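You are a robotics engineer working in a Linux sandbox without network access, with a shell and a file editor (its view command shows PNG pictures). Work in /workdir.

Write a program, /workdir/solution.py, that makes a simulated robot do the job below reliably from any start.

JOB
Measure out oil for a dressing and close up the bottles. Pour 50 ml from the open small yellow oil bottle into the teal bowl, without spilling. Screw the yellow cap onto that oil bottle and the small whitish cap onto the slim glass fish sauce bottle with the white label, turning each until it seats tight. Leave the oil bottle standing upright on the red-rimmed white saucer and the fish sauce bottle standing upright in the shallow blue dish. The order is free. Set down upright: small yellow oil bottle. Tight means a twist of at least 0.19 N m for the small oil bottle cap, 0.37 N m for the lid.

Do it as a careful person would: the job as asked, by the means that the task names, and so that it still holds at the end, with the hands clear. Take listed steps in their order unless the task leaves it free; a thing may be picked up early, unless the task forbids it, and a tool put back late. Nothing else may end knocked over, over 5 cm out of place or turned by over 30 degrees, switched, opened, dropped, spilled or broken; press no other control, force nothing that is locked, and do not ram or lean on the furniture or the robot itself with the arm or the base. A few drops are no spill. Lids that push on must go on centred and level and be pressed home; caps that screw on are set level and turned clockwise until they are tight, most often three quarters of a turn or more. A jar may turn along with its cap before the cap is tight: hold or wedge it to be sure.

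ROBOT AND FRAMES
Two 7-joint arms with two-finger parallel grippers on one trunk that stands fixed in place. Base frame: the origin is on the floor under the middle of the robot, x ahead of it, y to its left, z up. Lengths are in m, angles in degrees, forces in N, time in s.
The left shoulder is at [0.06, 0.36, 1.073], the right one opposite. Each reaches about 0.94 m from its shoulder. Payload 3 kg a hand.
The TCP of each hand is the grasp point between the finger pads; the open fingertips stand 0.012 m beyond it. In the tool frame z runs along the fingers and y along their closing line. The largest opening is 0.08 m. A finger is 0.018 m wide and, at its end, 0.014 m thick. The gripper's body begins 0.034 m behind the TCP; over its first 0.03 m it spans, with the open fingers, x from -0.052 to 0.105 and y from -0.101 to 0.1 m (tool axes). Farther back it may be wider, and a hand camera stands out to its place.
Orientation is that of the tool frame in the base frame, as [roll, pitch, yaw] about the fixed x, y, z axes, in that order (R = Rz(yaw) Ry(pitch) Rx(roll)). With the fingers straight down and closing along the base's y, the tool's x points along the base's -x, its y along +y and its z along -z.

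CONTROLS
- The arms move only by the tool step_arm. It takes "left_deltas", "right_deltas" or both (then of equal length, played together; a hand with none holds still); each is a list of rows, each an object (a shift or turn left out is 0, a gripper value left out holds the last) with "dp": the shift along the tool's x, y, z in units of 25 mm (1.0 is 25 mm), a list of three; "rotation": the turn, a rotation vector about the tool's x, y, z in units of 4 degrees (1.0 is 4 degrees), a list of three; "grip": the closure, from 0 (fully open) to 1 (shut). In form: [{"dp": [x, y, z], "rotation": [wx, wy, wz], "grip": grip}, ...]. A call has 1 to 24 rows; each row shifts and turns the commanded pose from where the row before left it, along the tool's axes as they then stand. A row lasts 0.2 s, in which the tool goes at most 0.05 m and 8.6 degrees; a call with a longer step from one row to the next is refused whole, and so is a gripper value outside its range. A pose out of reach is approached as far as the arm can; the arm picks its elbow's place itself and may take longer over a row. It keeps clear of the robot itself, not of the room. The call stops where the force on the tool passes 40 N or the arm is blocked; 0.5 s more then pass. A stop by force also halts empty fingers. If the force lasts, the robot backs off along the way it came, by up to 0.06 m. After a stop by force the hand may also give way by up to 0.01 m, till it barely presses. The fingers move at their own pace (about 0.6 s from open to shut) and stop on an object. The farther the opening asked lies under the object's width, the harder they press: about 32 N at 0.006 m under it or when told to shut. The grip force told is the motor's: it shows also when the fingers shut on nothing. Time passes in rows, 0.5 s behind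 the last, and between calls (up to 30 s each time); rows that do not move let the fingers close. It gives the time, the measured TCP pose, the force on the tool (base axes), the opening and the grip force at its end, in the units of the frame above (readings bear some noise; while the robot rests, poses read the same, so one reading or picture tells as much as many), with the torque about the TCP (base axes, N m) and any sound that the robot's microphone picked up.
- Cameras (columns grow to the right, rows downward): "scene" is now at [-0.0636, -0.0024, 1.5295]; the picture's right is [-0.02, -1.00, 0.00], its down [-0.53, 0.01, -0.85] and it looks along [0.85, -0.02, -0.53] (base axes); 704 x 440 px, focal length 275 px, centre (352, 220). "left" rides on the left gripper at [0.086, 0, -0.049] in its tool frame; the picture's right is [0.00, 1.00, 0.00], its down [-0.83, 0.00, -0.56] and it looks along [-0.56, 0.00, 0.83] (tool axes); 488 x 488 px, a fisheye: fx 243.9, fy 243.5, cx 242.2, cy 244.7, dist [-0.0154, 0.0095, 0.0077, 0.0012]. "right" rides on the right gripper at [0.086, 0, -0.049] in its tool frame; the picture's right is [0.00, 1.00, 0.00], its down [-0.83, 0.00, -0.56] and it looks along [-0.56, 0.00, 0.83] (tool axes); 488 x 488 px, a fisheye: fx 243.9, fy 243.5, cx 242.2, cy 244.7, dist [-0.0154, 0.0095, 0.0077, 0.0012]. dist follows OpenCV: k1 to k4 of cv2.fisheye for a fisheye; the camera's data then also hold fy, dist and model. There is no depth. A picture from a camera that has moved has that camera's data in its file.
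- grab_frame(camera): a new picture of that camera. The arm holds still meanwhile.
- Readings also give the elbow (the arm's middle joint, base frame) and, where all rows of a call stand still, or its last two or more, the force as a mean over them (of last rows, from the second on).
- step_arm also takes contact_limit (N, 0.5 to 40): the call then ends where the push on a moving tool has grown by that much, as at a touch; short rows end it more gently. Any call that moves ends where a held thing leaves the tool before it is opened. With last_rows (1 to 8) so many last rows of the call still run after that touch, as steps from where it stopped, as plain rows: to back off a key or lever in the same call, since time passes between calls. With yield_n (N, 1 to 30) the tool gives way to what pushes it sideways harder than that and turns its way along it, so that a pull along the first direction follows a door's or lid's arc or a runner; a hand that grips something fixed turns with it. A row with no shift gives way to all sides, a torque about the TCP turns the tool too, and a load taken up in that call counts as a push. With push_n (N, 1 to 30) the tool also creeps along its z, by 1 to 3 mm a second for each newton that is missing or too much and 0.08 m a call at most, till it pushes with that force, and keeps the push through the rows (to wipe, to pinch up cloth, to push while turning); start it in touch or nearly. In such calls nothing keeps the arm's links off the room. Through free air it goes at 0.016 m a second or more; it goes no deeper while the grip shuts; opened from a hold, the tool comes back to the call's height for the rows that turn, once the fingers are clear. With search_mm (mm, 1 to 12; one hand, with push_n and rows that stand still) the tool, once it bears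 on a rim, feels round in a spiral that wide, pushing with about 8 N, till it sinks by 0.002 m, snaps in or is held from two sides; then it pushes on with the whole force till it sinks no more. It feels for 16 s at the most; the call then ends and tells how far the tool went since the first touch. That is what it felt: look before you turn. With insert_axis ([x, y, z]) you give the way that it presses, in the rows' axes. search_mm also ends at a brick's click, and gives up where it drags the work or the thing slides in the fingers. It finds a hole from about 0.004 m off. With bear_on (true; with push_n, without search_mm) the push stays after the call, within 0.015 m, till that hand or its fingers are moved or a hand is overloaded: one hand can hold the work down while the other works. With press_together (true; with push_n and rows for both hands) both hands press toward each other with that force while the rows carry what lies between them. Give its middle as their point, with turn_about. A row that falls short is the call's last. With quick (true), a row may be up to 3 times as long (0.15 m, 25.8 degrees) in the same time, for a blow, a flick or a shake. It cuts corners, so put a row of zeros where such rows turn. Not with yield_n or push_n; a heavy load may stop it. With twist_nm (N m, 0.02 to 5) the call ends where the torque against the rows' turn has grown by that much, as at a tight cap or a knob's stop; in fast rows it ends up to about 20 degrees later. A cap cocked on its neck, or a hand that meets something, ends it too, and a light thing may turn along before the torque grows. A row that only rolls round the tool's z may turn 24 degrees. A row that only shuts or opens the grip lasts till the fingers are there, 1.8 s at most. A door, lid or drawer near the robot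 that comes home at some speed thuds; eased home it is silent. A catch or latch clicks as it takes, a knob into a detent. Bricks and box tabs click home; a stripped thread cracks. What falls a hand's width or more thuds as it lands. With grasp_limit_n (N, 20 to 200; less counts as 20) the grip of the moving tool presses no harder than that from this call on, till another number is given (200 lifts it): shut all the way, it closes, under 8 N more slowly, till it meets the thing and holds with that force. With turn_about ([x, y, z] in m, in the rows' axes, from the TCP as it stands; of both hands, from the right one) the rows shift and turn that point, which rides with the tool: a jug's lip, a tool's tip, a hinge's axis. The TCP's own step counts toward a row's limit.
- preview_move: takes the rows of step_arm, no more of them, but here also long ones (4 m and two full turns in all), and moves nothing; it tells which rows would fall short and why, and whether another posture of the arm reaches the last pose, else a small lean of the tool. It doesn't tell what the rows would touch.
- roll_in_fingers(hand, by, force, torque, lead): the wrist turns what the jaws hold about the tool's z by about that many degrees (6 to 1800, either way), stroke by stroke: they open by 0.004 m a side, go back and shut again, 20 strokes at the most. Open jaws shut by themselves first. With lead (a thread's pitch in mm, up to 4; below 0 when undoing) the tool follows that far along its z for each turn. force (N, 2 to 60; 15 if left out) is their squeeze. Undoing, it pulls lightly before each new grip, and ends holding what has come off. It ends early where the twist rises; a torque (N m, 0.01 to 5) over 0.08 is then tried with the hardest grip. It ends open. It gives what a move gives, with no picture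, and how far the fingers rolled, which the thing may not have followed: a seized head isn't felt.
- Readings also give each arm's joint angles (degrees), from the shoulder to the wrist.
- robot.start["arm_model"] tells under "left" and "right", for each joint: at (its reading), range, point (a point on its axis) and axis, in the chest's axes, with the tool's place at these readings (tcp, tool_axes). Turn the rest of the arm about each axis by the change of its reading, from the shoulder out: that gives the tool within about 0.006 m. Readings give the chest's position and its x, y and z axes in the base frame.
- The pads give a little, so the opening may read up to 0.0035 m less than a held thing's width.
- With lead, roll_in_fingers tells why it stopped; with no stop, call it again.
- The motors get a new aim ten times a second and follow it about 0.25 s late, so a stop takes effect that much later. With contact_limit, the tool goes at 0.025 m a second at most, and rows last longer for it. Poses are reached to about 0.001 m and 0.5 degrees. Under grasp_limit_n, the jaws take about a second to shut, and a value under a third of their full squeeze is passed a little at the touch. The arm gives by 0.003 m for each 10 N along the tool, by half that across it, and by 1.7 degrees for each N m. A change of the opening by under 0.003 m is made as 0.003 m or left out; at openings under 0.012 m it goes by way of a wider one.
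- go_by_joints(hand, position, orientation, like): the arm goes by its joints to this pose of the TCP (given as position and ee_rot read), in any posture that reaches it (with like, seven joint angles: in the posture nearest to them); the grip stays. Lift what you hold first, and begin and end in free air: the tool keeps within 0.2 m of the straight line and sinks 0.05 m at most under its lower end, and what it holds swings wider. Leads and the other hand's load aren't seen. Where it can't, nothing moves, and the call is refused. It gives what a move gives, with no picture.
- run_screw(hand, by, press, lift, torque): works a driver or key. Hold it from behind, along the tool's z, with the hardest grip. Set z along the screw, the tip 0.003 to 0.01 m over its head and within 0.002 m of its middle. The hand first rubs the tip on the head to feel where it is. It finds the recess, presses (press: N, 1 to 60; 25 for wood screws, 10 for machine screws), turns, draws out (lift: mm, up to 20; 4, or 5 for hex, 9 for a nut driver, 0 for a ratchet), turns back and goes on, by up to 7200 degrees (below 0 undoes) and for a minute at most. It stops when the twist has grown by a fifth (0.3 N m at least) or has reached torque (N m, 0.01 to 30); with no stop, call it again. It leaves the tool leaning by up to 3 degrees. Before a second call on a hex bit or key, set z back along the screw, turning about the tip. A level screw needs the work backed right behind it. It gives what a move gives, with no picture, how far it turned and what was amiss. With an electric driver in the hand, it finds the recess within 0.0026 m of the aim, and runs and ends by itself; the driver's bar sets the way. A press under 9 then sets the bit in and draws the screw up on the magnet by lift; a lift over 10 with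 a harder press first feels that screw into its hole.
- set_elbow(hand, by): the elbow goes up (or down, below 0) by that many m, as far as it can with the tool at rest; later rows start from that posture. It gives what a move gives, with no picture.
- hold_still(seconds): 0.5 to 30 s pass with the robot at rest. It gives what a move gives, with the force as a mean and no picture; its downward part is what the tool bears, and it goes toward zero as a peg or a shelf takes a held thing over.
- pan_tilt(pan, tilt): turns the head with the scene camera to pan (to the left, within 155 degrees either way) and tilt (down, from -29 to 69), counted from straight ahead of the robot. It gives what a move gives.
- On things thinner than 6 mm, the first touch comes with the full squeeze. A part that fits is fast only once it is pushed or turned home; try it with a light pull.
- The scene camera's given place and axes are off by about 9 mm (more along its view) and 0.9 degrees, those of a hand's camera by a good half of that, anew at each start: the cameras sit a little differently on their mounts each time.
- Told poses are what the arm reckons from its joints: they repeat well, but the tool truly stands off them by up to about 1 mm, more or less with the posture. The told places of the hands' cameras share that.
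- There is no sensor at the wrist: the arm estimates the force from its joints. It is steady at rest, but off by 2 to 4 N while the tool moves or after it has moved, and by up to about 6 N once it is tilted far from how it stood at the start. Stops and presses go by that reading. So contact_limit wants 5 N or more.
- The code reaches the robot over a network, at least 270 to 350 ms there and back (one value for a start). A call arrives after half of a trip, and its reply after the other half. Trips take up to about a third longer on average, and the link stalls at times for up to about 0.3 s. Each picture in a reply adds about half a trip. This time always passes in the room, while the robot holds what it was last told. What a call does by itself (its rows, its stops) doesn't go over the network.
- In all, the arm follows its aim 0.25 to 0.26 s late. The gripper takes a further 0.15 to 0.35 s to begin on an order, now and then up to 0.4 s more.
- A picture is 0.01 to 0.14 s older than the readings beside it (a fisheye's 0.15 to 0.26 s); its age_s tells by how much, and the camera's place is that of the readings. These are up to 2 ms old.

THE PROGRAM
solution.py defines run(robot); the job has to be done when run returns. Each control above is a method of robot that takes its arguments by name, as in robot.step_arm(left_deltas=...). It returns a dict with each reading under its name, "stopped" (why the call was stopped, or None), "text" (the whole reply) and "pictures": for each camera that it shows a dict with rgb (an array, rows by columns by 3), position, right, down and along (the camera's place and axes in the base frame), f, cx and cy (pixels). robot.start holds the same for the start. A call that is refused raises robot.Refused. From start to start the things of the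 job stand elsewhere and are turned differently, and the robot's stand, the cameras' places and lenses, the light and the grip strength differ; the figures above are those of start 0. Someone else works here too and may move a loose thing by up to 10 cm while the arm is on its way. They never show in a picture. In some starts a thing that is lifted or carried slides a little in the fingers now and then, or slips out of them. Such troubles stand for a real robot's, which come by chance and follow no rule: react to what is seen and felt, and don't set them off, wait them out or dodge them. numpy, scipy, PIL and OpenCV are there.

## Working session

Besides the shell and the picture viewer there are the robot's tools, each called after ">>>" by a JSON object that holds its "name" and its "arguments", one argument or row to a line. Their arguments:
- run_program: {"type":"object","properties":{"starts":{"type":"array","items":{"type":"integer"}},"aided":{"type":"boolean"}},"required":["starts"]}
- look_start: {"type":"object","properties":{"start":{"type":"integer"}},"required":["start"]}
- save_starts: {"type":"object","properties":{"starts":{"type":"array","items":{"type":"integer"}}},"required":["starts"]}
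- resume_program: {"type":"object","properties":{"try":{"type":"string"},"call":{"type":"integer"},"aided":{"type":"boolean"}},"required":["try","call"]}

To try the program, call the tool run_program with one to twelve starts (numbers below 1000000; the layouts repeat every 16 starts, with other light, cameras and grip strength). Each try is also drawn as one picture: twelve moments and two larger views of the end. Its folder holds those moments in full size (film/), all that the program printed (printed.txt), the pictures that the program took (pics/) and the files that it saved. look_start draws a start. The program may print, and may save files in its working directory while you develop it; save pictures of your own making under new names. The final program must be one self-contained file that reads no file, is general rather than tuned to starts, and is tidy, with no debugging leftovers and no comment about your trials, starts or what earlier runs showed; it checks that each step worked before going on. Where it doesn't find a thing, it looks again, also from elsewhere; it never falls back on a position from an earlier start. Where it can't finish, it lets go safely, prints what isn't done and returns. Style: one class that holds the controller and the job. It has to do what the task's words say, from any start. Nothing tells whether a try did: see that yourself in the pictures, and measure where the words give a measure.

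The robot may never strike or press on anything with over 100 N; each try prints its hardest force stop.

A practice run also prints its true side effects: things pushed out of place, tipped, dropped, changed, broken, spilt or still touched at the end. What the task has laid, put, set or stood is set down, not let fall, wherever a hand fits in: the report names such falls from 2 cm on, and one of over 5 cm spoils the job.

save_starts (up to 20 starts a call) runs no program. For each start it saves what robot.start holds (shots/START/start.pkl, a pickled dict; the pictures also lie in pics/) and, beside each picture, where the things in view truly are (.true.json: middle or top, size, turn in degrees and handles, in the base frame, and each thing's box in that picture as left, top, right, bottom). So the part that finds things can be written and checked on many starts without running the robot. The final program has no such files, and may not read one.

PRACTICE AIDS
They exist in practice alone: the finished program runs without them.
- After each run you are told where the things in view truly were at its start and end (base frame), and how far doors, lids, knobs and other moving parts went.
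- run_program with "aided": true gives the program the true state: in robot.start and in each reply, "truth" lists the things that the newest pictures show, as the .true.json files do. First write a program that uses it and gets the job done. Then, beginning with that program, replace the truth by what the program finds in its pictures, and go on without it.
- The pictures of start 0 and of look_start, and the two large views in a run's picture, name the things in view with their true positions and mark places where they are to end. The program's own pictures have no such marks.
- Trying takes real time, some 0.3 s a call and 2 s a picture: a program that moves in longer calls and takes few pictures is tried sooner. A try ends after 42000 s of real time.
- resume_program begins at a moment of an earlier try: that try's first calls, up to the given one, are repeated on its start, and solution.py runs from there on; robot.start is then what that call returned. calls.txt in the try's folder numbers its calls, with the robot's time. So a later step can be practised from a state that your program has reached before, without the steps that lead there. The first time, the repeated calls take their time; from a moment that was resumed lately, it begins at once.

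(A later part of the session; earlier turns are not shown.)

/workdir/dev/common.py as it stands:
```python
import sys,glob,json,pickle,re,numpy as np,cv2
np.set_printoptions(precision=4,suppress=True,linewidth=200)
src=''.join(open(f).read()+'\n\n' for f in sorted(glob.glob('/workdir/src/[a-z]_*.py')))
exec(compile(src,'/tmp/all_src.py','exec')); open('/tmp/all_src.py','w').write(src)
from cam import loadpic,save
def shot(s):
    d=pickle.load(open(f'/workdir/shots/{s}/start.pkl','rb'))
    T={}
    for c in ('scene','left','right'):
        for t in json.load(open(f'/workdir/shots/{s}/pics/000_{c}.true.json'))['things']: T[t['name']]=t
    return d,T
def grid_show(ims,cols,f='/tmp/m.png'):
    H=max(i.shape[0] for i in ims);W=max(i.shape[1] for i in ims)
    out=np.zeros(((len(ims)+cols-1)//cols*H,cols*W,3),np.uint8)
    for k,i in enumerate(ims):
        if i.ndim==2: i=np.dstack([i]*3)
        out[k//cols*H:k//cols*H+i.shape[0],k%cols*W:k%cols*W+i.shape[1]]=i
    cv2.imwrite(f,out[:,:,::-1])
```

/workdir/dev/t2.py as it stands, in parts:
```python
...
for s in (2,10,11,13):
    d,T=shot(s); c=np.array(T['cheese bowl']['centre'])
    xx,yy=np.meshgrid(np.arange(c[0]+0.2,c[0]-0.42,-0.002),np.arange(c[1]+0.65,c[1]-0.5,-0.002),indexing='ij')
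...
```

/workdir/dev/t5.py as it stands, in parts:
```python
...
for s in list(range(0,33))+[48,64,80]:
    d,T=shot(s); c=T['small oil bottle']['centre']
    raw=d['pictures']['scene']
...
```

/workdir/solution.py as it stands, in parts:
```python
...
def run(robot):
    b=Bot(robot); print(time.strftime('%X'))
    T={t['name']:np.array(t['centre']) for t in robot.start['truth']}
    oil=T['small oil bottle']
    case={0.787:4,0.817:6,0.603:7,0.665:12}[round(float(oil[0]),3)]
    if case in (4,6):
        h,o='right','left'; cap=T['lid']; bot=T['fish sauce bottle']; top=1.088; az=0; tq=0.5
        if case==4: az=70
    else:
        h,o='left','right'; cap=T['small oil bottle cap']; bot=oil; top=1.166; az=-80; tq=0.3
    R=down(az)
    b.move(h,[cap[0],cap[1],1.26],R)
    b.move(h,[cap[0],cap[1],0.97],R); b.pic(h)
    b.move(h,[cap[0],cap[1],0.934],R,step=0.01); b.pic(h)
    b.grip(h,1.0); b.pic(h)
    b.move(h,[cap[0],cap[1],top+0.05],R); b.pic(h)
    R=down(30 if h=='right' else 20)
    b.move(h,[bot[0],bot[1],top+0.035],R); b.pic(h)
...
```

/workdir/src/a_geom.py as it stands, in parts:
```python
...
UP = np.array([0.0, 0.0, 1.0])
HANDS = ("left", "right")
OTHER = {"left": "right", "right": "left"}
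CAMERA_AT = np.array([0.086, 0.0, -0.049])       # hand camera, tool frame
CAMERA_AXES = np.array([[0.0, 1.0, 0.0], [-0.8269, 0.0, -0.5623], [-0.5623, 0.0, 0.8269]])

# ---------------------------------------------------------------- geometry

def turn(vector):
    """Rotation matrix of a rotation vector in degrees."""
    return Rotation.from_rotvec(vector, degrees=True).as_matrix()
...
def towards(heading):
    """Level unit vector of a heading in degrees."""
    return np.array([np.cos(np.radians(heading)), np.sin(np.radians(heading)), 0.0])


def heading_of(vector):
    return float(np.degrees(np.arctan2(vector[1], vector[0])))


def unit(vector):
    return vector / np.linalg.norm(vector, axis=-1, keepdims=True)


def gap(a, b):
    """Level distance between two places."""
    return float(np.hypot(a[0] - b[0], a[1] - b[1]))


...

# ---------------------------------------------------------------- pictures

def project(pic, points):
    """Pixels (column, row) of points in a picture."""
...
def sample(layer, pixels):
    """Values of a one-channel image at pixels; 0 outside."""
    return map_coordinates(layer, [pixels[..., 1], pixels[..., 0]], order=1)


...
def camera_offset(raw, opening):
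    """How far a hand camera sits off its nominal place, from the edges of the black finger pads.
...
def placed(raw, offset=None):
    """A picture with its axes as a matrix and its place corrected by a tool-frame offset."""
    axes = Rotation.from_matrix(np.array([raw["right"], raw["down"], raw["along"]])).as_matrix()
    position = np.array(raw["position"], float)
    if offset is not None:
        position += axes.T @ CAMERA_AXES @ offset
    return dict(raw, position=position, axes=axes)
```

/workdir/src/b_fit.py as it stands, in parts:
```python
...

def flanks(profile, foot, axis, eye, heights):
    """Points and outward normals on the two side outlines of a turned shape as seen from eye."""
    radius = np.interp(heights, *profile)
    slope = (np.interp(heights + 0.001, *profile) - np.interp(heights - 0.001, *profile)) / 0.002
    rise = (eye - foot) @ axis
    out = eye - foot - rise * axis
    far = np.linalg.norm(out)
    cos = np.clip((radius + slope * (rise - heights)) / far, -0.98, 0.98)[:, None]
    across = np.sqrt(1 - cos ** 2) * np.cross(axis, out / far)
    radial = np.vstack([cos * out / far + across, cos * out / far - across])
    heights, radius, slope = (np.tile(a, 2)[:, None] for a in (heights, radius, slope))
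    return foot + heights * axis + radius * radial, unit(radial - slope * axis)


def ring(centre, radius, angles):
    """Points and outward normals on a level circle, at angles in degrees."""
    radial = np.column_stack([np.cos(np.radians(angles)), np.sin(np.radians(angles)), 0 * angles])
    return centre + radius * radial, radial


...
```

View /tmp/m.png

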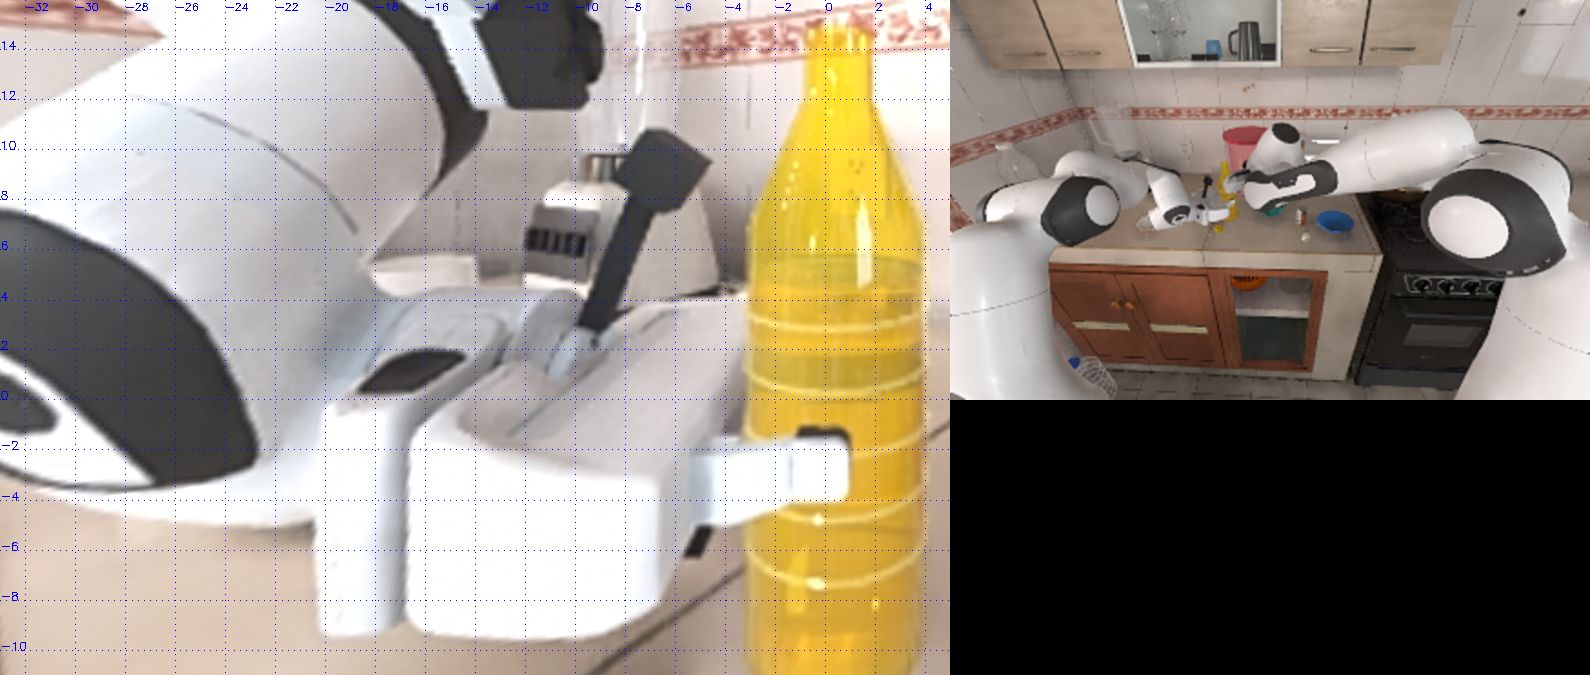

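```bash
cd /workdir/src && python3 - <<'EOF'
s=open('a_geom.py').read()
s=s.replace('''CAMERA_AT = np.array''','''COUNTER = 0.92                                   # height of the worktop
CAMERA_AT = np.array''')
s=s.replace('''

# ---------------------------------------------------------------- geometry
''','''
# Outlines of the things: heights and the radii at these heights.
SHAPES = {
    "oil": ([0, 0.005, 0.17, 0.22, 0.246], [0.031, 0.0355, 0.0355, 0.0137, 0.0137]),
    "sauce": ([0, 0.08, 0.115, 0.168], [0.021, 0.021, 0.011, 0.0115]),
    "oil cap": ([0, 0.015], [0.0177, 0.0177]),
    "sauce cap": ([0, 0.018], [0.014, 0.0138]),
    "bowl": ([0, 0.025, 0.056], [0.035, 0.053, 0.0635]),
    "saucer": ([0, 0.015], [0.04, 0.065]),
    "dish": ([0, 0.03], [0.045, 0.066]),
}
HEIGHT = {name: shape[0][-1] for name, shape in SHAPES.items()}
RADIUS = {name: max(shape[1]) for name, shape in SHAPES.items()}


# ---------------------------------------------------------------- geometry
''')
open('a_geom.py','w').write(s)
s=open('b_fit.py').read()
s=s[s.index('def flanks'):]
open('b_fit.py','w').write(s)
EOF
cat > c_find.py <<'EOF'
def ramp(value, low, high):
    return np.clip((value - low) / (high - low), 0, 1)


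def with_layers(pic):
    """Adds to a picture one image per colour of interest, and where it shows the room at all."""
    rgb = cv2.GaussianBlur(pic["rgb"].astype(np.float32), (0, 0), 0.7) + 4
    rows, cols = np.indices(rgb.shape[:2])
    shown = (cols > 3) & (cols < cols.max() - 3) & (rows > 3) & (rows < rows.max() - 3)
    if "dist" in pic:
        shown &= np.hypot(cols - pic["cx"], rows - pic["cy"]) < 262
        shown &= rows < 425 - 0.0011 * (cols - pic["cx"]) ** 2
    plain = shown & (rgb.min(2) > 0.62 * rgb.max(2)) & (rgb.min(2) > 60) & (rgb.max(2) < 240)
    if plain.sum() > 2000:
        cast = np.median(rgb[plain] / rgb[plain].mean(1, keepdims=True), 0)
        rgb /= (cast / [1.04, 1.0, 0.96]).astype(np.float32)
    r, g, b = np.moveaxis(rgb, 2, 0)
    yellow = (np.minimum(r, g) - b) / np.maximum(r, g)
    red = (r - g) / r
    light = np.log(rgb.min(2))
    around = cv2.medianBlur(np.clip(rgb.min(2), 1, 255).astype(np.uint8), 61).astype(np.float32)
    pale = ramp(light - np.log(around), 0.02, 0.3) * ramp(rgb.min(2) / rgb.max(2), 0.6, 0.75)
    brown = ramp(red, 0.13, 0.3) * ramp((g - b) / r, 0.02, 0.1) * ramp(yellow, 0.5, 0.35)
    rim = cv2.morphologyEx(red, cv2.MORPH_TOPHAT, np.ones((7, 7), np.uint8))
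    layers = dict(
        yellow=yellow, red=red, light=light, pale=pale, dark=-np.log(r),
        oil=ramp(yellow, 0.25, 0.5),
        teal=ramp((g - r) / g, 0.12, 0.4) * ramp((b - g) / g, 0.25, 0.1) * ramp(b / g, 0.55, 0.75),
        blue=ramp((b - r) / b, 0.15, 0.45) * ramp((b - g) / b, 0.08, 0.22),
        rim=ramp(cv2.dilate(rim, np.ones((3, 3), np.uint8)), 0.04, 0.2),
        body=np.maximum(pale, brown),
        shown=shown.astype(np.float32))
    return dict(pic, **layers)


def pattern(name):
    """What marks a thing: (layer, weight, points as [sideways, away from the viewer, up])."""
    radius, height = RADIUS[name], HEIGHT[name]

    def disc(r, z, count=12):
        return ring(z * UP, r, np.arange(count) * 360 / count + 10)[0]

    def upright(sideways, heights):
        return np.array([[s, 0, z] for s in sideways for z in heights])

    if name in ("bowl", "dish"):
        layer = "teal" if name == "bowl" else "blue"
        inside = np.vstack([disc(radius - 0.007, height), disc(0.03, height, 6)])
        outside = np.vstack([disc(radius + 0.009, height)[:6], disc(radius + 0.009, 0.5 * height)[[6, 11]]])
        return [(layer, 1, inside), (layer, -1, outside)]
    if name == "saucer":
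        return [("rim", 1, disc(radius - 0.001, height, 20)),
                ("rim", -0.5, disc(radius - 0.022, height)), ("rim", -0.5, disc(radius + 0.022, height))]
    if name == "oil":
        inside = np.vstack([upright([-0.025, 0.025], [0.01, 0.05, 0.1, 0.15]), upright([0], [0.2, 0.238]),
                            [[0, -0.022, 0], [0, -0.024, 0.003]]])
        outside = np.vstack([upright([-0.046, 0.046], [0.03, 0.09, 0.15]), upright([-0.028, 0.028], [0.235]),
                             [[0, -0.046, 0], [0, 0.02, 0.256]]])
        return [("oil", 1, inside), ("oil", -1, outside)]
    if name == "sauce":
        heights = [0.008, 0.02, 0.032, 0.044, 0.056]
        return [("body", 0.75, upright([-0.012, 0, 0.012], heights)),
                ("body", -0.75, upright([-0.031, 0.031], heights)),
                ("body", 0.15, np.array([[0, -0.013, 0.004]])), ("body", -0.15, np.array([[0, -0.031, 0]])),
                ("pale", 0.3, disc(0.012, 0.15, 8)[4:]), ("pale", -0.3, upright([-0.024, 0.024], [0.14, 0.155]))]
    layer = "oil" if name == "oil cap" else "pale"
    inside = np.vstack([disc(0.55 * radius, height, 6), upright([-0.5 * radius, 0.5 * radius], [0.003])])
    outside = np.vstack([disc(radius + 0.009, height)[:6], disc(radius + 0.009, 0)[6:]])
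    return [(layer, 1, inside), (layer, -1.5, outside)]


def likeness(pic, name, feet):
    """How well a thing standing at each of these places matches a picture, and whether it is in view."""
    away = unit((feet - pic["position"]) * [1, 1, 0])
    axes = np.stack([np.cross(away, UP), away, np.broadcast_to(UP, away.shape)], 1)
    score, shown = 0, []
    for layer, weight, points in pattern(name):
        pixels = project(pic, feet[:, None] + points @ axes)
        seen = sample(pic["shown"], pixels)
        score = score + weight * (sample(pic[layer], pixels) * seen).sum(1) / np.maximum(seen.sum(1), 1)
        shown.append(seen)
    in_view = np.hstack(shown).mean(1) > 0.7
    return score * in_view, in_view


def find_edge(pics, behind):
    """The worktop's front edge, before the given places: its inward direction and its distance."""
    middle = np.mean(behind, 0)
    offsets, sideways = np.arange(-0.42, 0, 0.003), np.linspace(-0.3, 0.3, 41)

    def strength(heading):
        line = middle + offsets[:, None, None] * towards(heading) + sideways[:, None] * towards(heading + 90)
        rows = []
        for pic in pics:
            pixels = project(pic, line)
            seen = sample(pic["shown"], pixels) > 0.9
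            colour = np.stack([sample(pic["light"], pixels), 3 * sample(pic["yellow"], pixels)])
            step = (np.roll(colour, 1, 1) - np.roll(colour, -1, 1)) * (np.roll(seen, 1, 0) & np.roll(seen, -1, 0))
            rows.append(np.linalg.norm(np.clip(step, -0.3, 0.3).mean(2), axis=0))
        total = np.mean([cv2.dilate(row[:, None], np.ones((3, 1)))[:, 0] for row in rows], 0)
        total[[0, 1, -2, -1]] = 0
        return total * (offsets < np.min((behind - middle) @ towards(heading)) - 0.02)

    heading = max(heading_of(middle) + np.arange(-45, 46), key=lambda h: np.sort(strength(h))[-12:].sum())
    profile = strength(heading)
    last = np.flatnonzero(profile > 0.45 * profile.max())[-1]
    return towards(heading), float(middle @ towards(heading) + offsets[last] - 0.006)
EOF
cd /workdir/dev && cat > t7.py <<'EOF'
from common import *
import time
TN={'oil':'small oil bottle','sauce':'fish sauce bottle','oil cap':'small oil bottle cap','sauce cap':'lid','bowl':'cheese bowl','saucer':'saucer','dish':'shallow dish'}
def area(x0,x1,y0,y1,st):
    xx,yy=np.meshgrid(np.arange(x0,x1,st),np.arange(y0,y1,st),indexing='ij'); return np.stack([xx,yy,xx*0+COUNTER],-1).reshape(-1,3)
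ims=[]
for s in map(int,sys.argv[1:]):
    d,T=shot(s); t0=time.time()
    pics=[with_layers(placed(d['pictures'][h],camera_offset(d['pictures'][h],0.08)[0])) for h in HANDS]
    scene=with_layers(placed(d['pictures']['scene']))
    G=area(0.3,1.1,-0.7,1.15,0.008); F={}; line=f'{s}'
    for n in ('bowl','oil','dish','saucer','oil cap','sauce','sauce cap'):
        if n=='saucer':
            inward,dist=find_edge(pics,np.array([F[k] for k in ('bowl','oil','dish')])); line+=' edge %.0f %.3f'%(heading_of(inward),dist)
            G=area(0.3,1.1,-0.7,1.15,0.005); dep=G@inward-dist; G=G[(dep>0.012)&(dep<0.47)]
        L=[likeness(p,n,G) for p in pics]; sc=sum(l[0] for l in L)/np.maximum(sum(l[1]*1. for l in L),1.3)
        i=sc.argmax(); F[n]=G[i]; far=np.linalg.norm(G-G[i],axis=1)>0.05
        e=gap(G[i],T[TN[n]]['centre'])*1000 if TN[n] in T else -1
        line+=f' | {n} {e:.0f} {sc[i]:.2f}/{sc[far].max():.2f}'
    print(line,'%.1fs'%(time.time()-t0))
    pickle.dump((F,inward,dist),open(f'/tmp/found{s}.pkl','wb'))
    side=np.cross(UP,inward); c=F['bowl']@side
    dd,ll=np.meshgrid(np.arange(0.62,-0.1,-0.003),np.arange(c+1.0,c-0.55,-0.003),indexing='ij')
    X=(dd+dist)[...,None]*inward+ll[...,None]*side+COUNTER*UP
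    uv=project(pics[0],X).astype(np.float32); im=cv2.remap(pics[0]['rgb'],uv[...,0],uv[...,1],cv2.INTER_CUBIC)
    im[int(0.62/0.003),::4]=(0,255,0); im[int((0.62-0.335)/0.003),::4]=(0,255,0)
    for n,p in F.items(): cv2.circle(im,(int((c+1.0-p@side)/0.003),int((0.62-(p@inward-dist))/0.003)),int(RADIUS[n]/0.003),(255,0,255),1)
    cv2.putText(im,str(s),(3,14),0,0.5,(0,255,0),1); ims.append(im)
grid_show(ims[:16],4)
EOF
python3 t7.py $(seq 0 32) 48 64 80
```

```text
0 | bowl 7 1.00/0.36 | oil 12 0.76/0.38 | dish 2 0.96/0.44 edge -5 0.576 | saucer 5 0.50/0.15 | oil cap -1 1.00/0.32 | sauce 2 1.02/0.51 | sauce cap 5 0.94/0.57 2.9s
1 | bowl 4 1.00/0.36 | oil 3 0.85/0.43 | dish 6 0.96/0.37 edge -6 0.607 | saucer 3 0.44/0.20 | oil cap -1 1.00/0.38 | sauce 4 0.93/0.60 | sauce cap -1 0.92/0.43 3.1s
2 | bowl 4 0.95/0.31 | oil 11 0.75/0.43 | dish 12 0.91/0.38 edge -2 0.609 | saucer 5 0.54/0.18 | oil cap 7 0.97/0.33 | sauce 2 0.94/0.50 | sauce cap 958 0.59/0.50 2.9s
3 | bowl 8 0.77/0.30 | oil 5 0.78/0.37 | dish 9 0.93/0.43 edge 6 0.625 | saucer 2 0.33/0.15 | oil cap -1 0.94/0.23 | sauce 5 1.04/0.41 | sauce cap -1 0.99/0.41 2.9s
4 | bowl 6 0.91/0.33 | oil 9 0.83/0.40 | dish 7 0.88/0.34 edge 5 0.570 | saucer 6 0.68/0.20 | oil cap 5 0.98/0.23 | sauce 6 0.77/0.73 | sauce cap 3 0.93/0.50 2.8s
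5 | bowl 11 0.82/0.36 | oil 5 0.77/0.35 | dish 6 0.95/0.37 edge -7 0.591 | saucer 11 0.34/0.15 | oil cap -1 0.69/0.25 | sauce 6 1.04/0.58 | sauce cap -1 0.92/0.55 2.4s
6 | bowl 3 0.88/0.32 | oil 3 0.82/0.37 | dish 5 0.89/0.40 edge -2 0.577 | saucer 6 0.42/0.20 | oil cap -1 0.95/0.29 | sauce 2 0.88/0.59 | sauce cap 9 0.80/0.64 2.7s
7 | bowl 3 0.92/0.38 | oil 9 0.74/0.29 | dish 5 0.95/0.37 edge 2 0.547 | saucer 9 0.41/0.17 | oil cap 5 0.98/0.22 | sauce 7 0.83/0.60 | sauce cap 5 0.86/0.54 2.8s
8 | bowl 6 0.96/0.31 | oil 2 0.73/0.28 | dish 4 0.85/0.42 edge -2 0.546 | saucer 9 0.36/0.16 | oil cap 7 0.59/0.21 | sauce 5 1.01/0.59 | sauce cap 4 0.90/0.44 2.8s
9 | bowl 8 0.99/0.35 | oil 2 0.79/0.39 | dish 6 0.89/0.41 edge -6 0.554 | saucer 5 0.40/0.16 | oil cap -1 1.00/0.32 | sauce 8 1.00/0.63 | sauce cap -1 0.92/0.58 2.4s
10 | bowl 13 0.97/0.34 | oil 9 0.86/0.46 | dish 4 0.91/0.39 edge 39 0.637 | saucer 22 0.41/0.14 | oil cap -1 0.99/0.30 | sauce 8 1.03/0.52 | sauce cap -1 0.53/0.44 2.0s
11 | bowl 4 0.94/0.38 | oil 10 0.84/0.36 | dish 8 0.94/0.42 edge 40 0.545 | saucer 9 0.35/0.18 | oil cap -1 0.99/0.23 | sauce 1 1.01/0.44 | sauce cap -1 0.51/0.49 2.0s
12 | bowl 3 0.71/0.43 | oil 4 0.78/0.37 | dish 10 0.79/0.40 edge 4 0.560 | saucer 2 0.36/0.20 | oil cap 6 0.95/0.18 | sauce 3 0.73/0.61 | sauce cap 2 0.90/0.53 2.3s
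13 | bowl 6 0.97/0.34 | oil 3 0.88/0.40 | dish 1 0.95/0.35 edge -3 0.576 | saucer 6 0.49/0.19 | oil cap -1 1.00/0.29 | sauce 4 0.83/0.57 | sauce cap -1 0.57/0.46 2.3s
14 | bowl 4 0.99/0.36 | oil 8 0.79/0.33 | dish 7 0.97/0.40 edge 7 0.548 | saucer 18 0.27/0.17 | oil cap -1 0.50/0.24 | sauce 4 0.80/0.48 | sauce cap 4 0.95/0.60 2.4s
15 | bowl 2 0.92/0.34 | oil 12 0.65/0.36 | dish 2 0.86/0.35 edge 6 0.616 | saucer 1 0.53/0.20 | oil cap 3 0.97/0.34 | sauce 2 0.93/0.54 | sauce cap 1 0.74/0.56 2.5s
16 | bowl 7 0.98/0.35 | oil 4 0.87/0.41 | dish 6 0.96/0.40 edge -4 0.576 | saucer 9 0.41/0.18 | oil cap -1 1.00/0.40 | sauce 2 0.93/0.53 | sauce cap -1 0.93/0.49 2.6s
17 | bowl 4 0.87/0.38 | oil 3 0.62/0.40 | dish 6 0.73/0.46 edge -5 0.604 | saucer 10 0.41/0.17 | oil cap 3 0.99/0.33 | sauce 7 0.70/0.54 | sauce cap -1 0.54/0.44 3.0s
18 | bowl 7 0.95/0.35 | oil 5 0.72/0.38 | dish 15 0.91/0.43 edge -3 0.604 | saucer 9 0.54/0.16 | oil cap -1 1.00/0.34 | sauce 9 0.97/0.54 | sauce cap 14 0.74/0.48 2.7s
19 | bowl 0 0.77/0.32 | oil 5 0.84/0.41 | dish 4 0.68/0.44 edge 5 0.622 | saucer 11 0.26/0.15 | oil cap -1 1.00/0.26 | sauce 1 0.85/0.57 | sauce cap -1 0.98/0.48 2.7s
20 | bowl 4 0.98/0.32 | oil 6 0.76/0.33 | dish 4 0.93/0.35 edge 4 0.568 | saucer 6 0.63/0.17 | oil cap 6 0.99/0.24 | sauce 1 0.77/0.60 | sauce cap 9 0.79/0.60 2.6s
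21 | bowl 11 0.75/0.33 | oil 8 0.75/0.38 | dish 11 0.84/0.42 edge -6 0.586 | saucer 11 0.20/0.15 | oil cap -1 0.49/0.27 | sauce 6 0.98/0.65 | sauce cap -1 0.88/0.41 2.4s
22 | bowl 5 0.99/0.35 | oil 5 0.89/0.39 | dish 5 0.95/0.42 edge -1 0.571 | saucer 12 0.45/0.17 | oil cap -1 1.00/0.37 | sauce 2 0.88/0.51 | sauce cap 9 0.90/0.61 2.4s
23 | bowl 3 0.80/0.37 | oil 1 0.78/0.32 | dish 5 0.91/0.38 edge 3 0.544 | saucer 12 0.47/0.17 | oil cap 6 0.62/0.23 | sauce 3 0.86/0.54 | sauce cap 3 0.89/0.57 2.4s
24 | bowl 2 0.86/0.33 | oil 2 0.79/0.37 | dish 4 0.92/0.40 edge -2 0.546 | saucer 5 0.30/0.17 | oil cap -1 0.50/0.27 | sauce 1 1.01/0.66 | sauce cap 9 0.95/0.42 2.8s
25 | bowl 2 1.00/0.32 | oil 2 0.86/0.40 | dish 2 0.91/0.35 edge -6 0.559 | saucer 5 0.67/0.24 | oil cap 1 1.00/0.29 | sauce 2 0.97/0.54 | sauce cap 5 0.94/0.55 2.6s
26 | bowl 31 0.62/0.38 | oil 48 0.50/0.49 | dish 4 0.69/0.35 edge 40 0.638 | saucer 11 0.50/0.13 | oil cap -1 0.44/0.37 | sauce 26 0.50/0.37 | sauce cap -1 0.44/0.37 2.1s
27 | bowl 4 1.00/0.34 | oil 4 0.86/0.57 | dish 8 0.92/0.40 edge 40 0.546 | saucer 9 0.36/0.15 | oil cap 4 0.99/0.28 | sauce 6 0.97/0.39 | sauce cap 3 0.62/0.54 2.0s
28 | bowl 2 0.60/0.22 | oil 4 0.78/0.35 | dish 4 0.86/0.39 edge 4 0.560 | saucer 6 0.37/0.18 | oil cap 5 0.98/0.24 | sauce 4 0.89/0.55 | sauce cap 7 0.94/0.53 2.4s
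29 | bowl 2 0.97/0.36 | oil 3 0.64/0.37 | dish 1 0.95/0.37 edge -3 0.573 | saucer 7 0.42/0.17 | oil cap 6 0.96/0.25 | sauce 6 0.81/0.64 | sauce cap -1 0.54/0.40 2.4s
30 | bowl 8 0.98/0.34 | oil 4 0.78/0.37 | dish 4 0.97/0.41 edge 7 0.541 | saucer 9 0.36/0.17 | oil cap -1 0.26/0.25 | sauce 3 0.84/0.55 | sauce cap 3 0.98/0.60 2.5s
31 | bowl 2 0.98/0.34 | oil 5 0.82/0.41 | dish 2 0.96/0.38 edge 6 0.616 | saucer 6 0.60/0.21 | oil cap -1 1.00/0.20 | sauce 2 0.96/0.52 | sauce cap 1 0.93/0.54 2.4s
32 | bowl 7 0.99/0.34 | oil 4 0.89/0.42 | dish 4 0.95/0.40 edge -5 0.577 | saucer 6 0.35/0.16 | oil cap 5 0.98/0.31 | sauce 2 0.93/0.58 | sauce cap -1 0.87/0.61 2.5s
48 | bowl 8 0.80/0.32 | oil 4 0.77/0.37 | dish 11 0.76/0.38 edge -4 0.580 | saucer 6 0.54/0.19 | oil cap 2 0.97/0.35 | sauce 7 0.80/0.53 | sauce cap 5 0.77/0.43 2.5s
64 | bowl 7 0.99/0.34 | oil 12 0.91/0.40 | dish 2 0.99/0.40 edge -5 0.576 | saucer 5 0.47/0.17 | oil cap 5 1.00/0.29 | sauce 2 0.98/0.51 | sauce cap 5 0.91/0.59 2.4s
80 | bowl 5 0.88/0.33 | oil 4 0.76/0.33 | dish 5 0.81/0.37 edge -5 0.573 | saucer 2 0.40/0.15 | oil cap -1 0.99/0.27 | sauce 5 0.81/0.65 | sauce cap 5 0.76/0.56 2.4s
```

View /tmp/m.png

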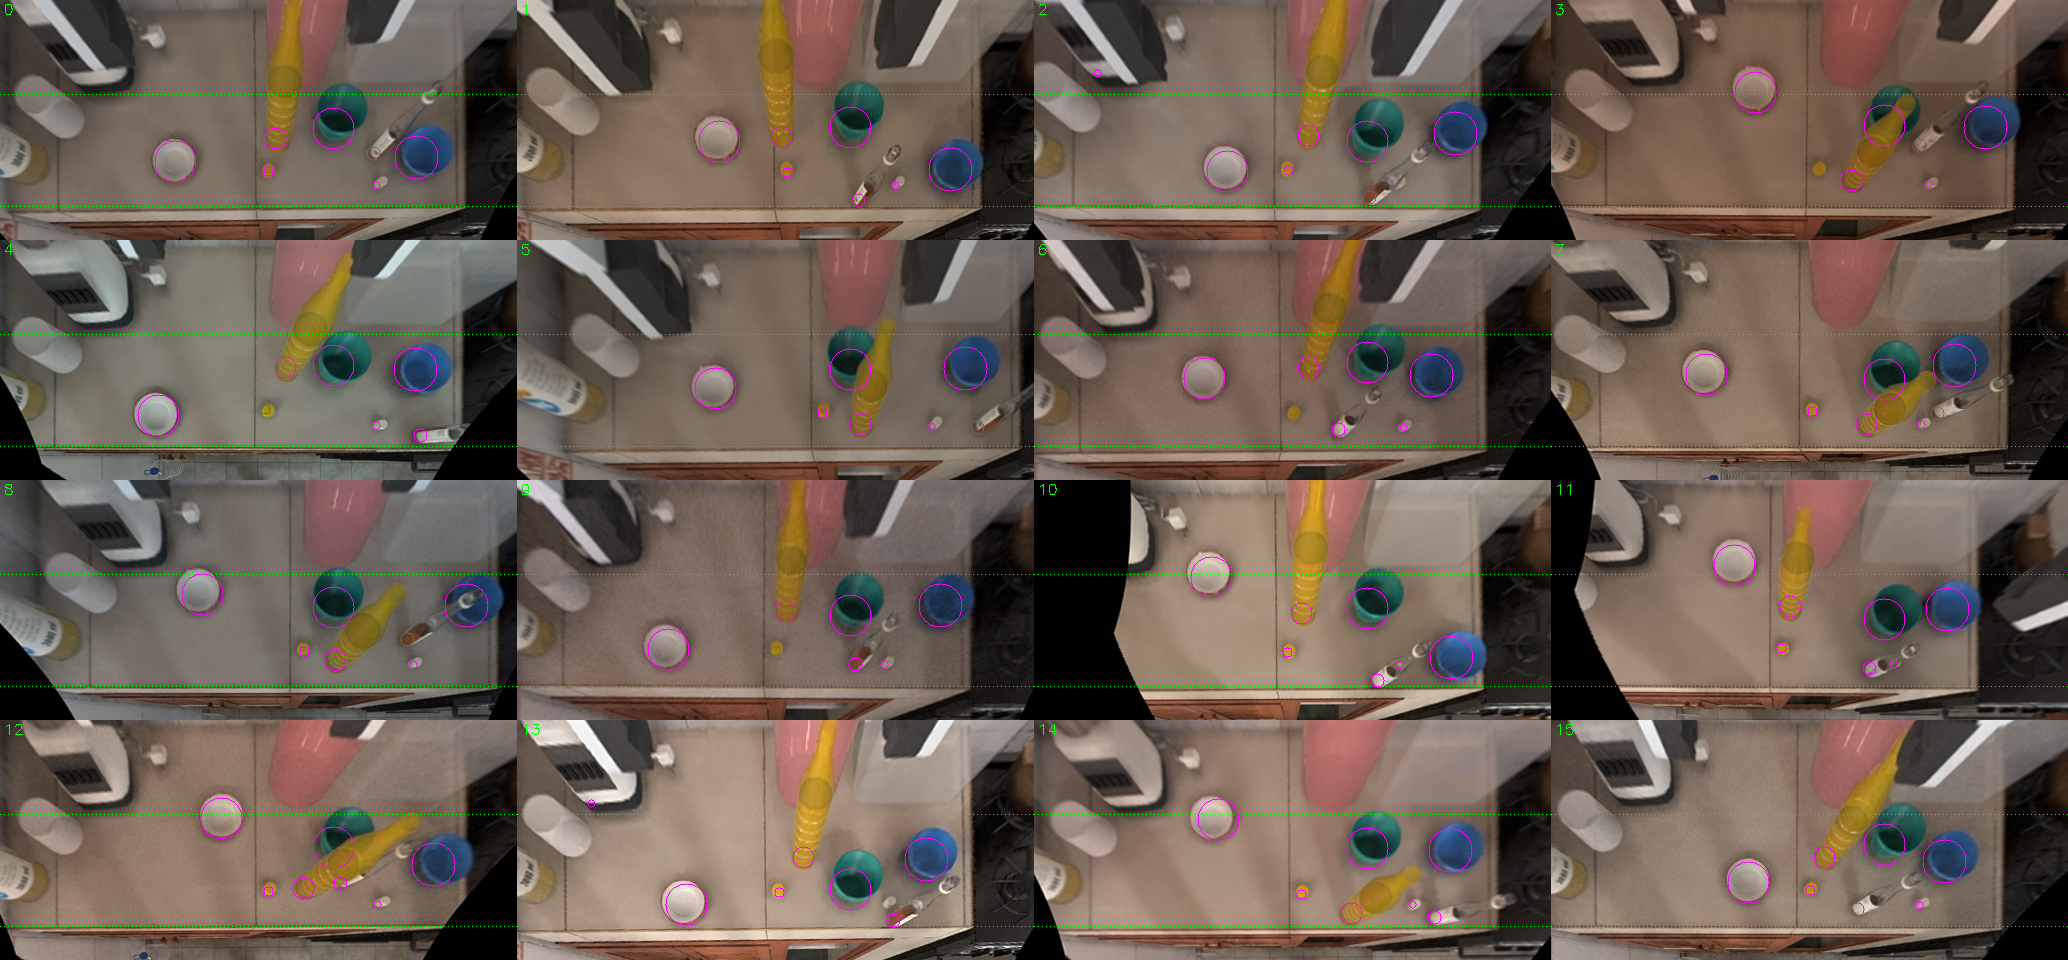

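```bash
cd /workdir; ls; ls src dev runs; cat src/a_geom.py
```

```text
dev
pics
runs
shots
solution.py
src
start0
dev:
__pycache__
cam.py
common.py
kin.py
lib.py
mont.py
padfit.py
t1.py
t2.py
t3.py
t4.py
t5.py
t6.py
t7.py
vol.py

runs:
002_start0
003_start0
004_start0
005_start0
006_start12
006_start4
006_start6
006_start7

src:
a_geom.py
b_fit.py
c_find.py
import warnings

import cv2
import numpy as np
from scipy.ndimage import map_coordinates
from scipy.optimize import least_squares, minimize
from scipy.spatial.transform import Rotation

UP = np.array([0.0, 0.0, 1.0])
HANDS = ("left", "right")
OTHER = {"left": "right", "right": "left"}
COUNTER = 0.92                                   # height of the worktop
CAMERA_AT = np.array([0.086, 0.0, -0.049])       # hand camera, tool frame
CAMERA_AXES = np.array([[0.0, 1.0, 0.0], [-0.8269, 0.0, -0.5623], [-0.5623, 0.0, 0.8269]])

# Outlines of the things: heights and the radii at these heights.
SHAPES = {
    "oil": ([0, 0.005, 0.17, 0.22, 0.246], [0.031, 0.0355, 0.0355, 0.0137, 0.0137]),
    "sauce": ([0, 0.08, 0.115, 0.168], [0.021, 0.021, 0.011, 0.0115]),
    "oil cap": ([0, 0.015], [0.0177, 0.0177]),
    "sauce cap": ([0, 0.018], [0.014, 0.0138]),
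    "bowl": ([0, 0.025, 0.056], [0.035, 0.053, 0.0635]),
    "saucer": ([0, 0.015], [0.04, 0.065]),
    "dish": ([0, 0.03], [0.045, 0.066]),
}
HEIGHT = {name: shape[0][-1] for name, shape in SHAPES.items()}
RADIUS = {name: max(shape[1]) for name, shape in SHAPES.items()}


# ---------------------------------------------------------------- geometry

def turn(vector):
    """Rotation matrix of a rotation vector in degrees."""
    return Rotation.from_rotvec(vector, degrees=True).as_matrix()


def turn_between(a, b):
    """Rotation vector in degrees that leads from axes a to axes b, in a's axes."""
    return Rotation.from_matrix(a.T @ b).as_rotvec(degrees=True)


def towards(heading):
    """Level unit vector of a heading in degrees."""
    return np.array([np.cos(np.radians(heading)), np.sin(np.radians(heading)), 0.0])


def heading_of(vector):
    return float(np.degrees(np.arctan2(vector[1], vector[0])))


def unit(vector):
    return vector / np.linalg.norm(vector, axis=-1, keepdims=True)


def gap(a, b):
    """Level distance between two places."""
    return float(np.hypot(a[0] - b[0], a[1] - b[1]))


def side_axes(heading):
    """Tool axes with level fingers along the heading and the camera on top."""
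    return np.column_stack([UP, np.cross(towards(heading), UP), towards(heading)])


def down_axes(heading, lean=0.0):
    """Tool axes with the fingers down, leaning forward, and the camera facing the heading."""
    axes = np.column_stack([-towards(heading), towards(heading + 90), -UP])
    return axes @ turn([0.0, -lean, 0.0])


# ---------------------------------------------------------------- pictures

def project(pic, points):
    """Pixels (column, row) of points in a picture."""
    v = (np.asarray(points) - pic["position"]) @ pic["axes"].T
    x, y, z = v[..., 0], v[..., 1], v[..., 2]
    if "dist" in pic:
        r = np.hypot(x, y) + 1e-12
        angle = np.arctan2(r, z)
        k, a2 = pic["dist"], angle * angle
        scale = angle * (1 + a2 * (k[0] + a2 * (k[1] + a2 * (k[2] + a2 * k[3])))) / r
    else:
        scale = 1 / np.maximum(z, 1e-3)
    return np.stack([pic["cx"] + pic["f"] * x * scale, pic["cy"] + pic.get("fy", pic["f"]) * y * scale], -1)


def sample(layer, pixels):
    """Values of a one-channel image at pixels; 0 outside."""
    return map_coordinates(layer, [pixels[..., 1], pixels[..., 0]], order=1)


def in_tool_frame(raw, offset=np.zeros(3)):
    """A hand camera's picture with its place given in the tool frame."""
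    return dict(raw, position=CAMERA_AT + offset, axes=CAMERA_AXES)


def camera_offset(raw, opening):
    """How far a hand camera sits off its nominal place, from the edges of the black finger pads.

    Returns the offset in the tool frame and the contrast found along those edges.
    """
    pic = in_tool_frame(raw)
    light = cv2.GaussianBlur(np.log(raw["rgb"].mean(2) + 10), (0, 0), 0.8)
    run = np.linspace(0.002, 0.015, 12)[:, None]
    corner = np.array([0.009, opening / 2 + 0.0092, -0.006])
    edges = np.vstack([corner + run * [0, 0.01, 1], corner + run * [-1, -0.045, 0]])
    outward = np.repeat([[0, 0.0008, 0], [0, 0.0006, -0.0006]], len(run), 0)
    edges, outward = (np.vstack([a, a * [1, -1, 1]]) for a in (edges, outward))

    def contrast(shifts):
        shifts = np.atleast_2d(shifts)[:, None]
        points = edges - shifts[..., :3] + np.cross(shifts[..., 3:] * 10 * CAMERA_AXES[2], edges)
        step = sample(light, project(pic, points + outward)) - sample(light, project(pic, points - outward))
        return step.mean(1)

    span = np.arange(-0.014, 0.0141, 0.001)
    grid = np.stack(np.meshgrid(span, span, span, [0.0]), -1).reshape(-1, 4)
    best = descend(lambda x: -contrast(x)[0], grid[contrast(grid).argmax()], 0.0006)
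    return best[:3], float(contrast(best)[0])


def descend(cost, start, step):
    """Local minimum of a cost near start."""
    start = np.asarray(start, float)
    simplex = start + np.vstack([np.zeros(len(start)), np.diag(np.broadcast_to(step, start.shape))])
    options = dict(initial_simplex=simplex, xatol=2e-5, fatol=1e-4)
    return minimize(cost, start, method="Nelder-Mead", options=options).x


def placed(raw, offset=None):
    """A picture with its axes as a matrix and its place corrected by a tool-frame offset."""
    axes = Rotation.from_matrix(np.array([raw["right"], raw["down"], raw["along"]])).as_matrix()
    position = np.array(raw["position"], float)
    if offset is not None:
        position += axes.T @ CAMERA_AXES @ offset
    return dict(raw, position=position, axes=axes)
```

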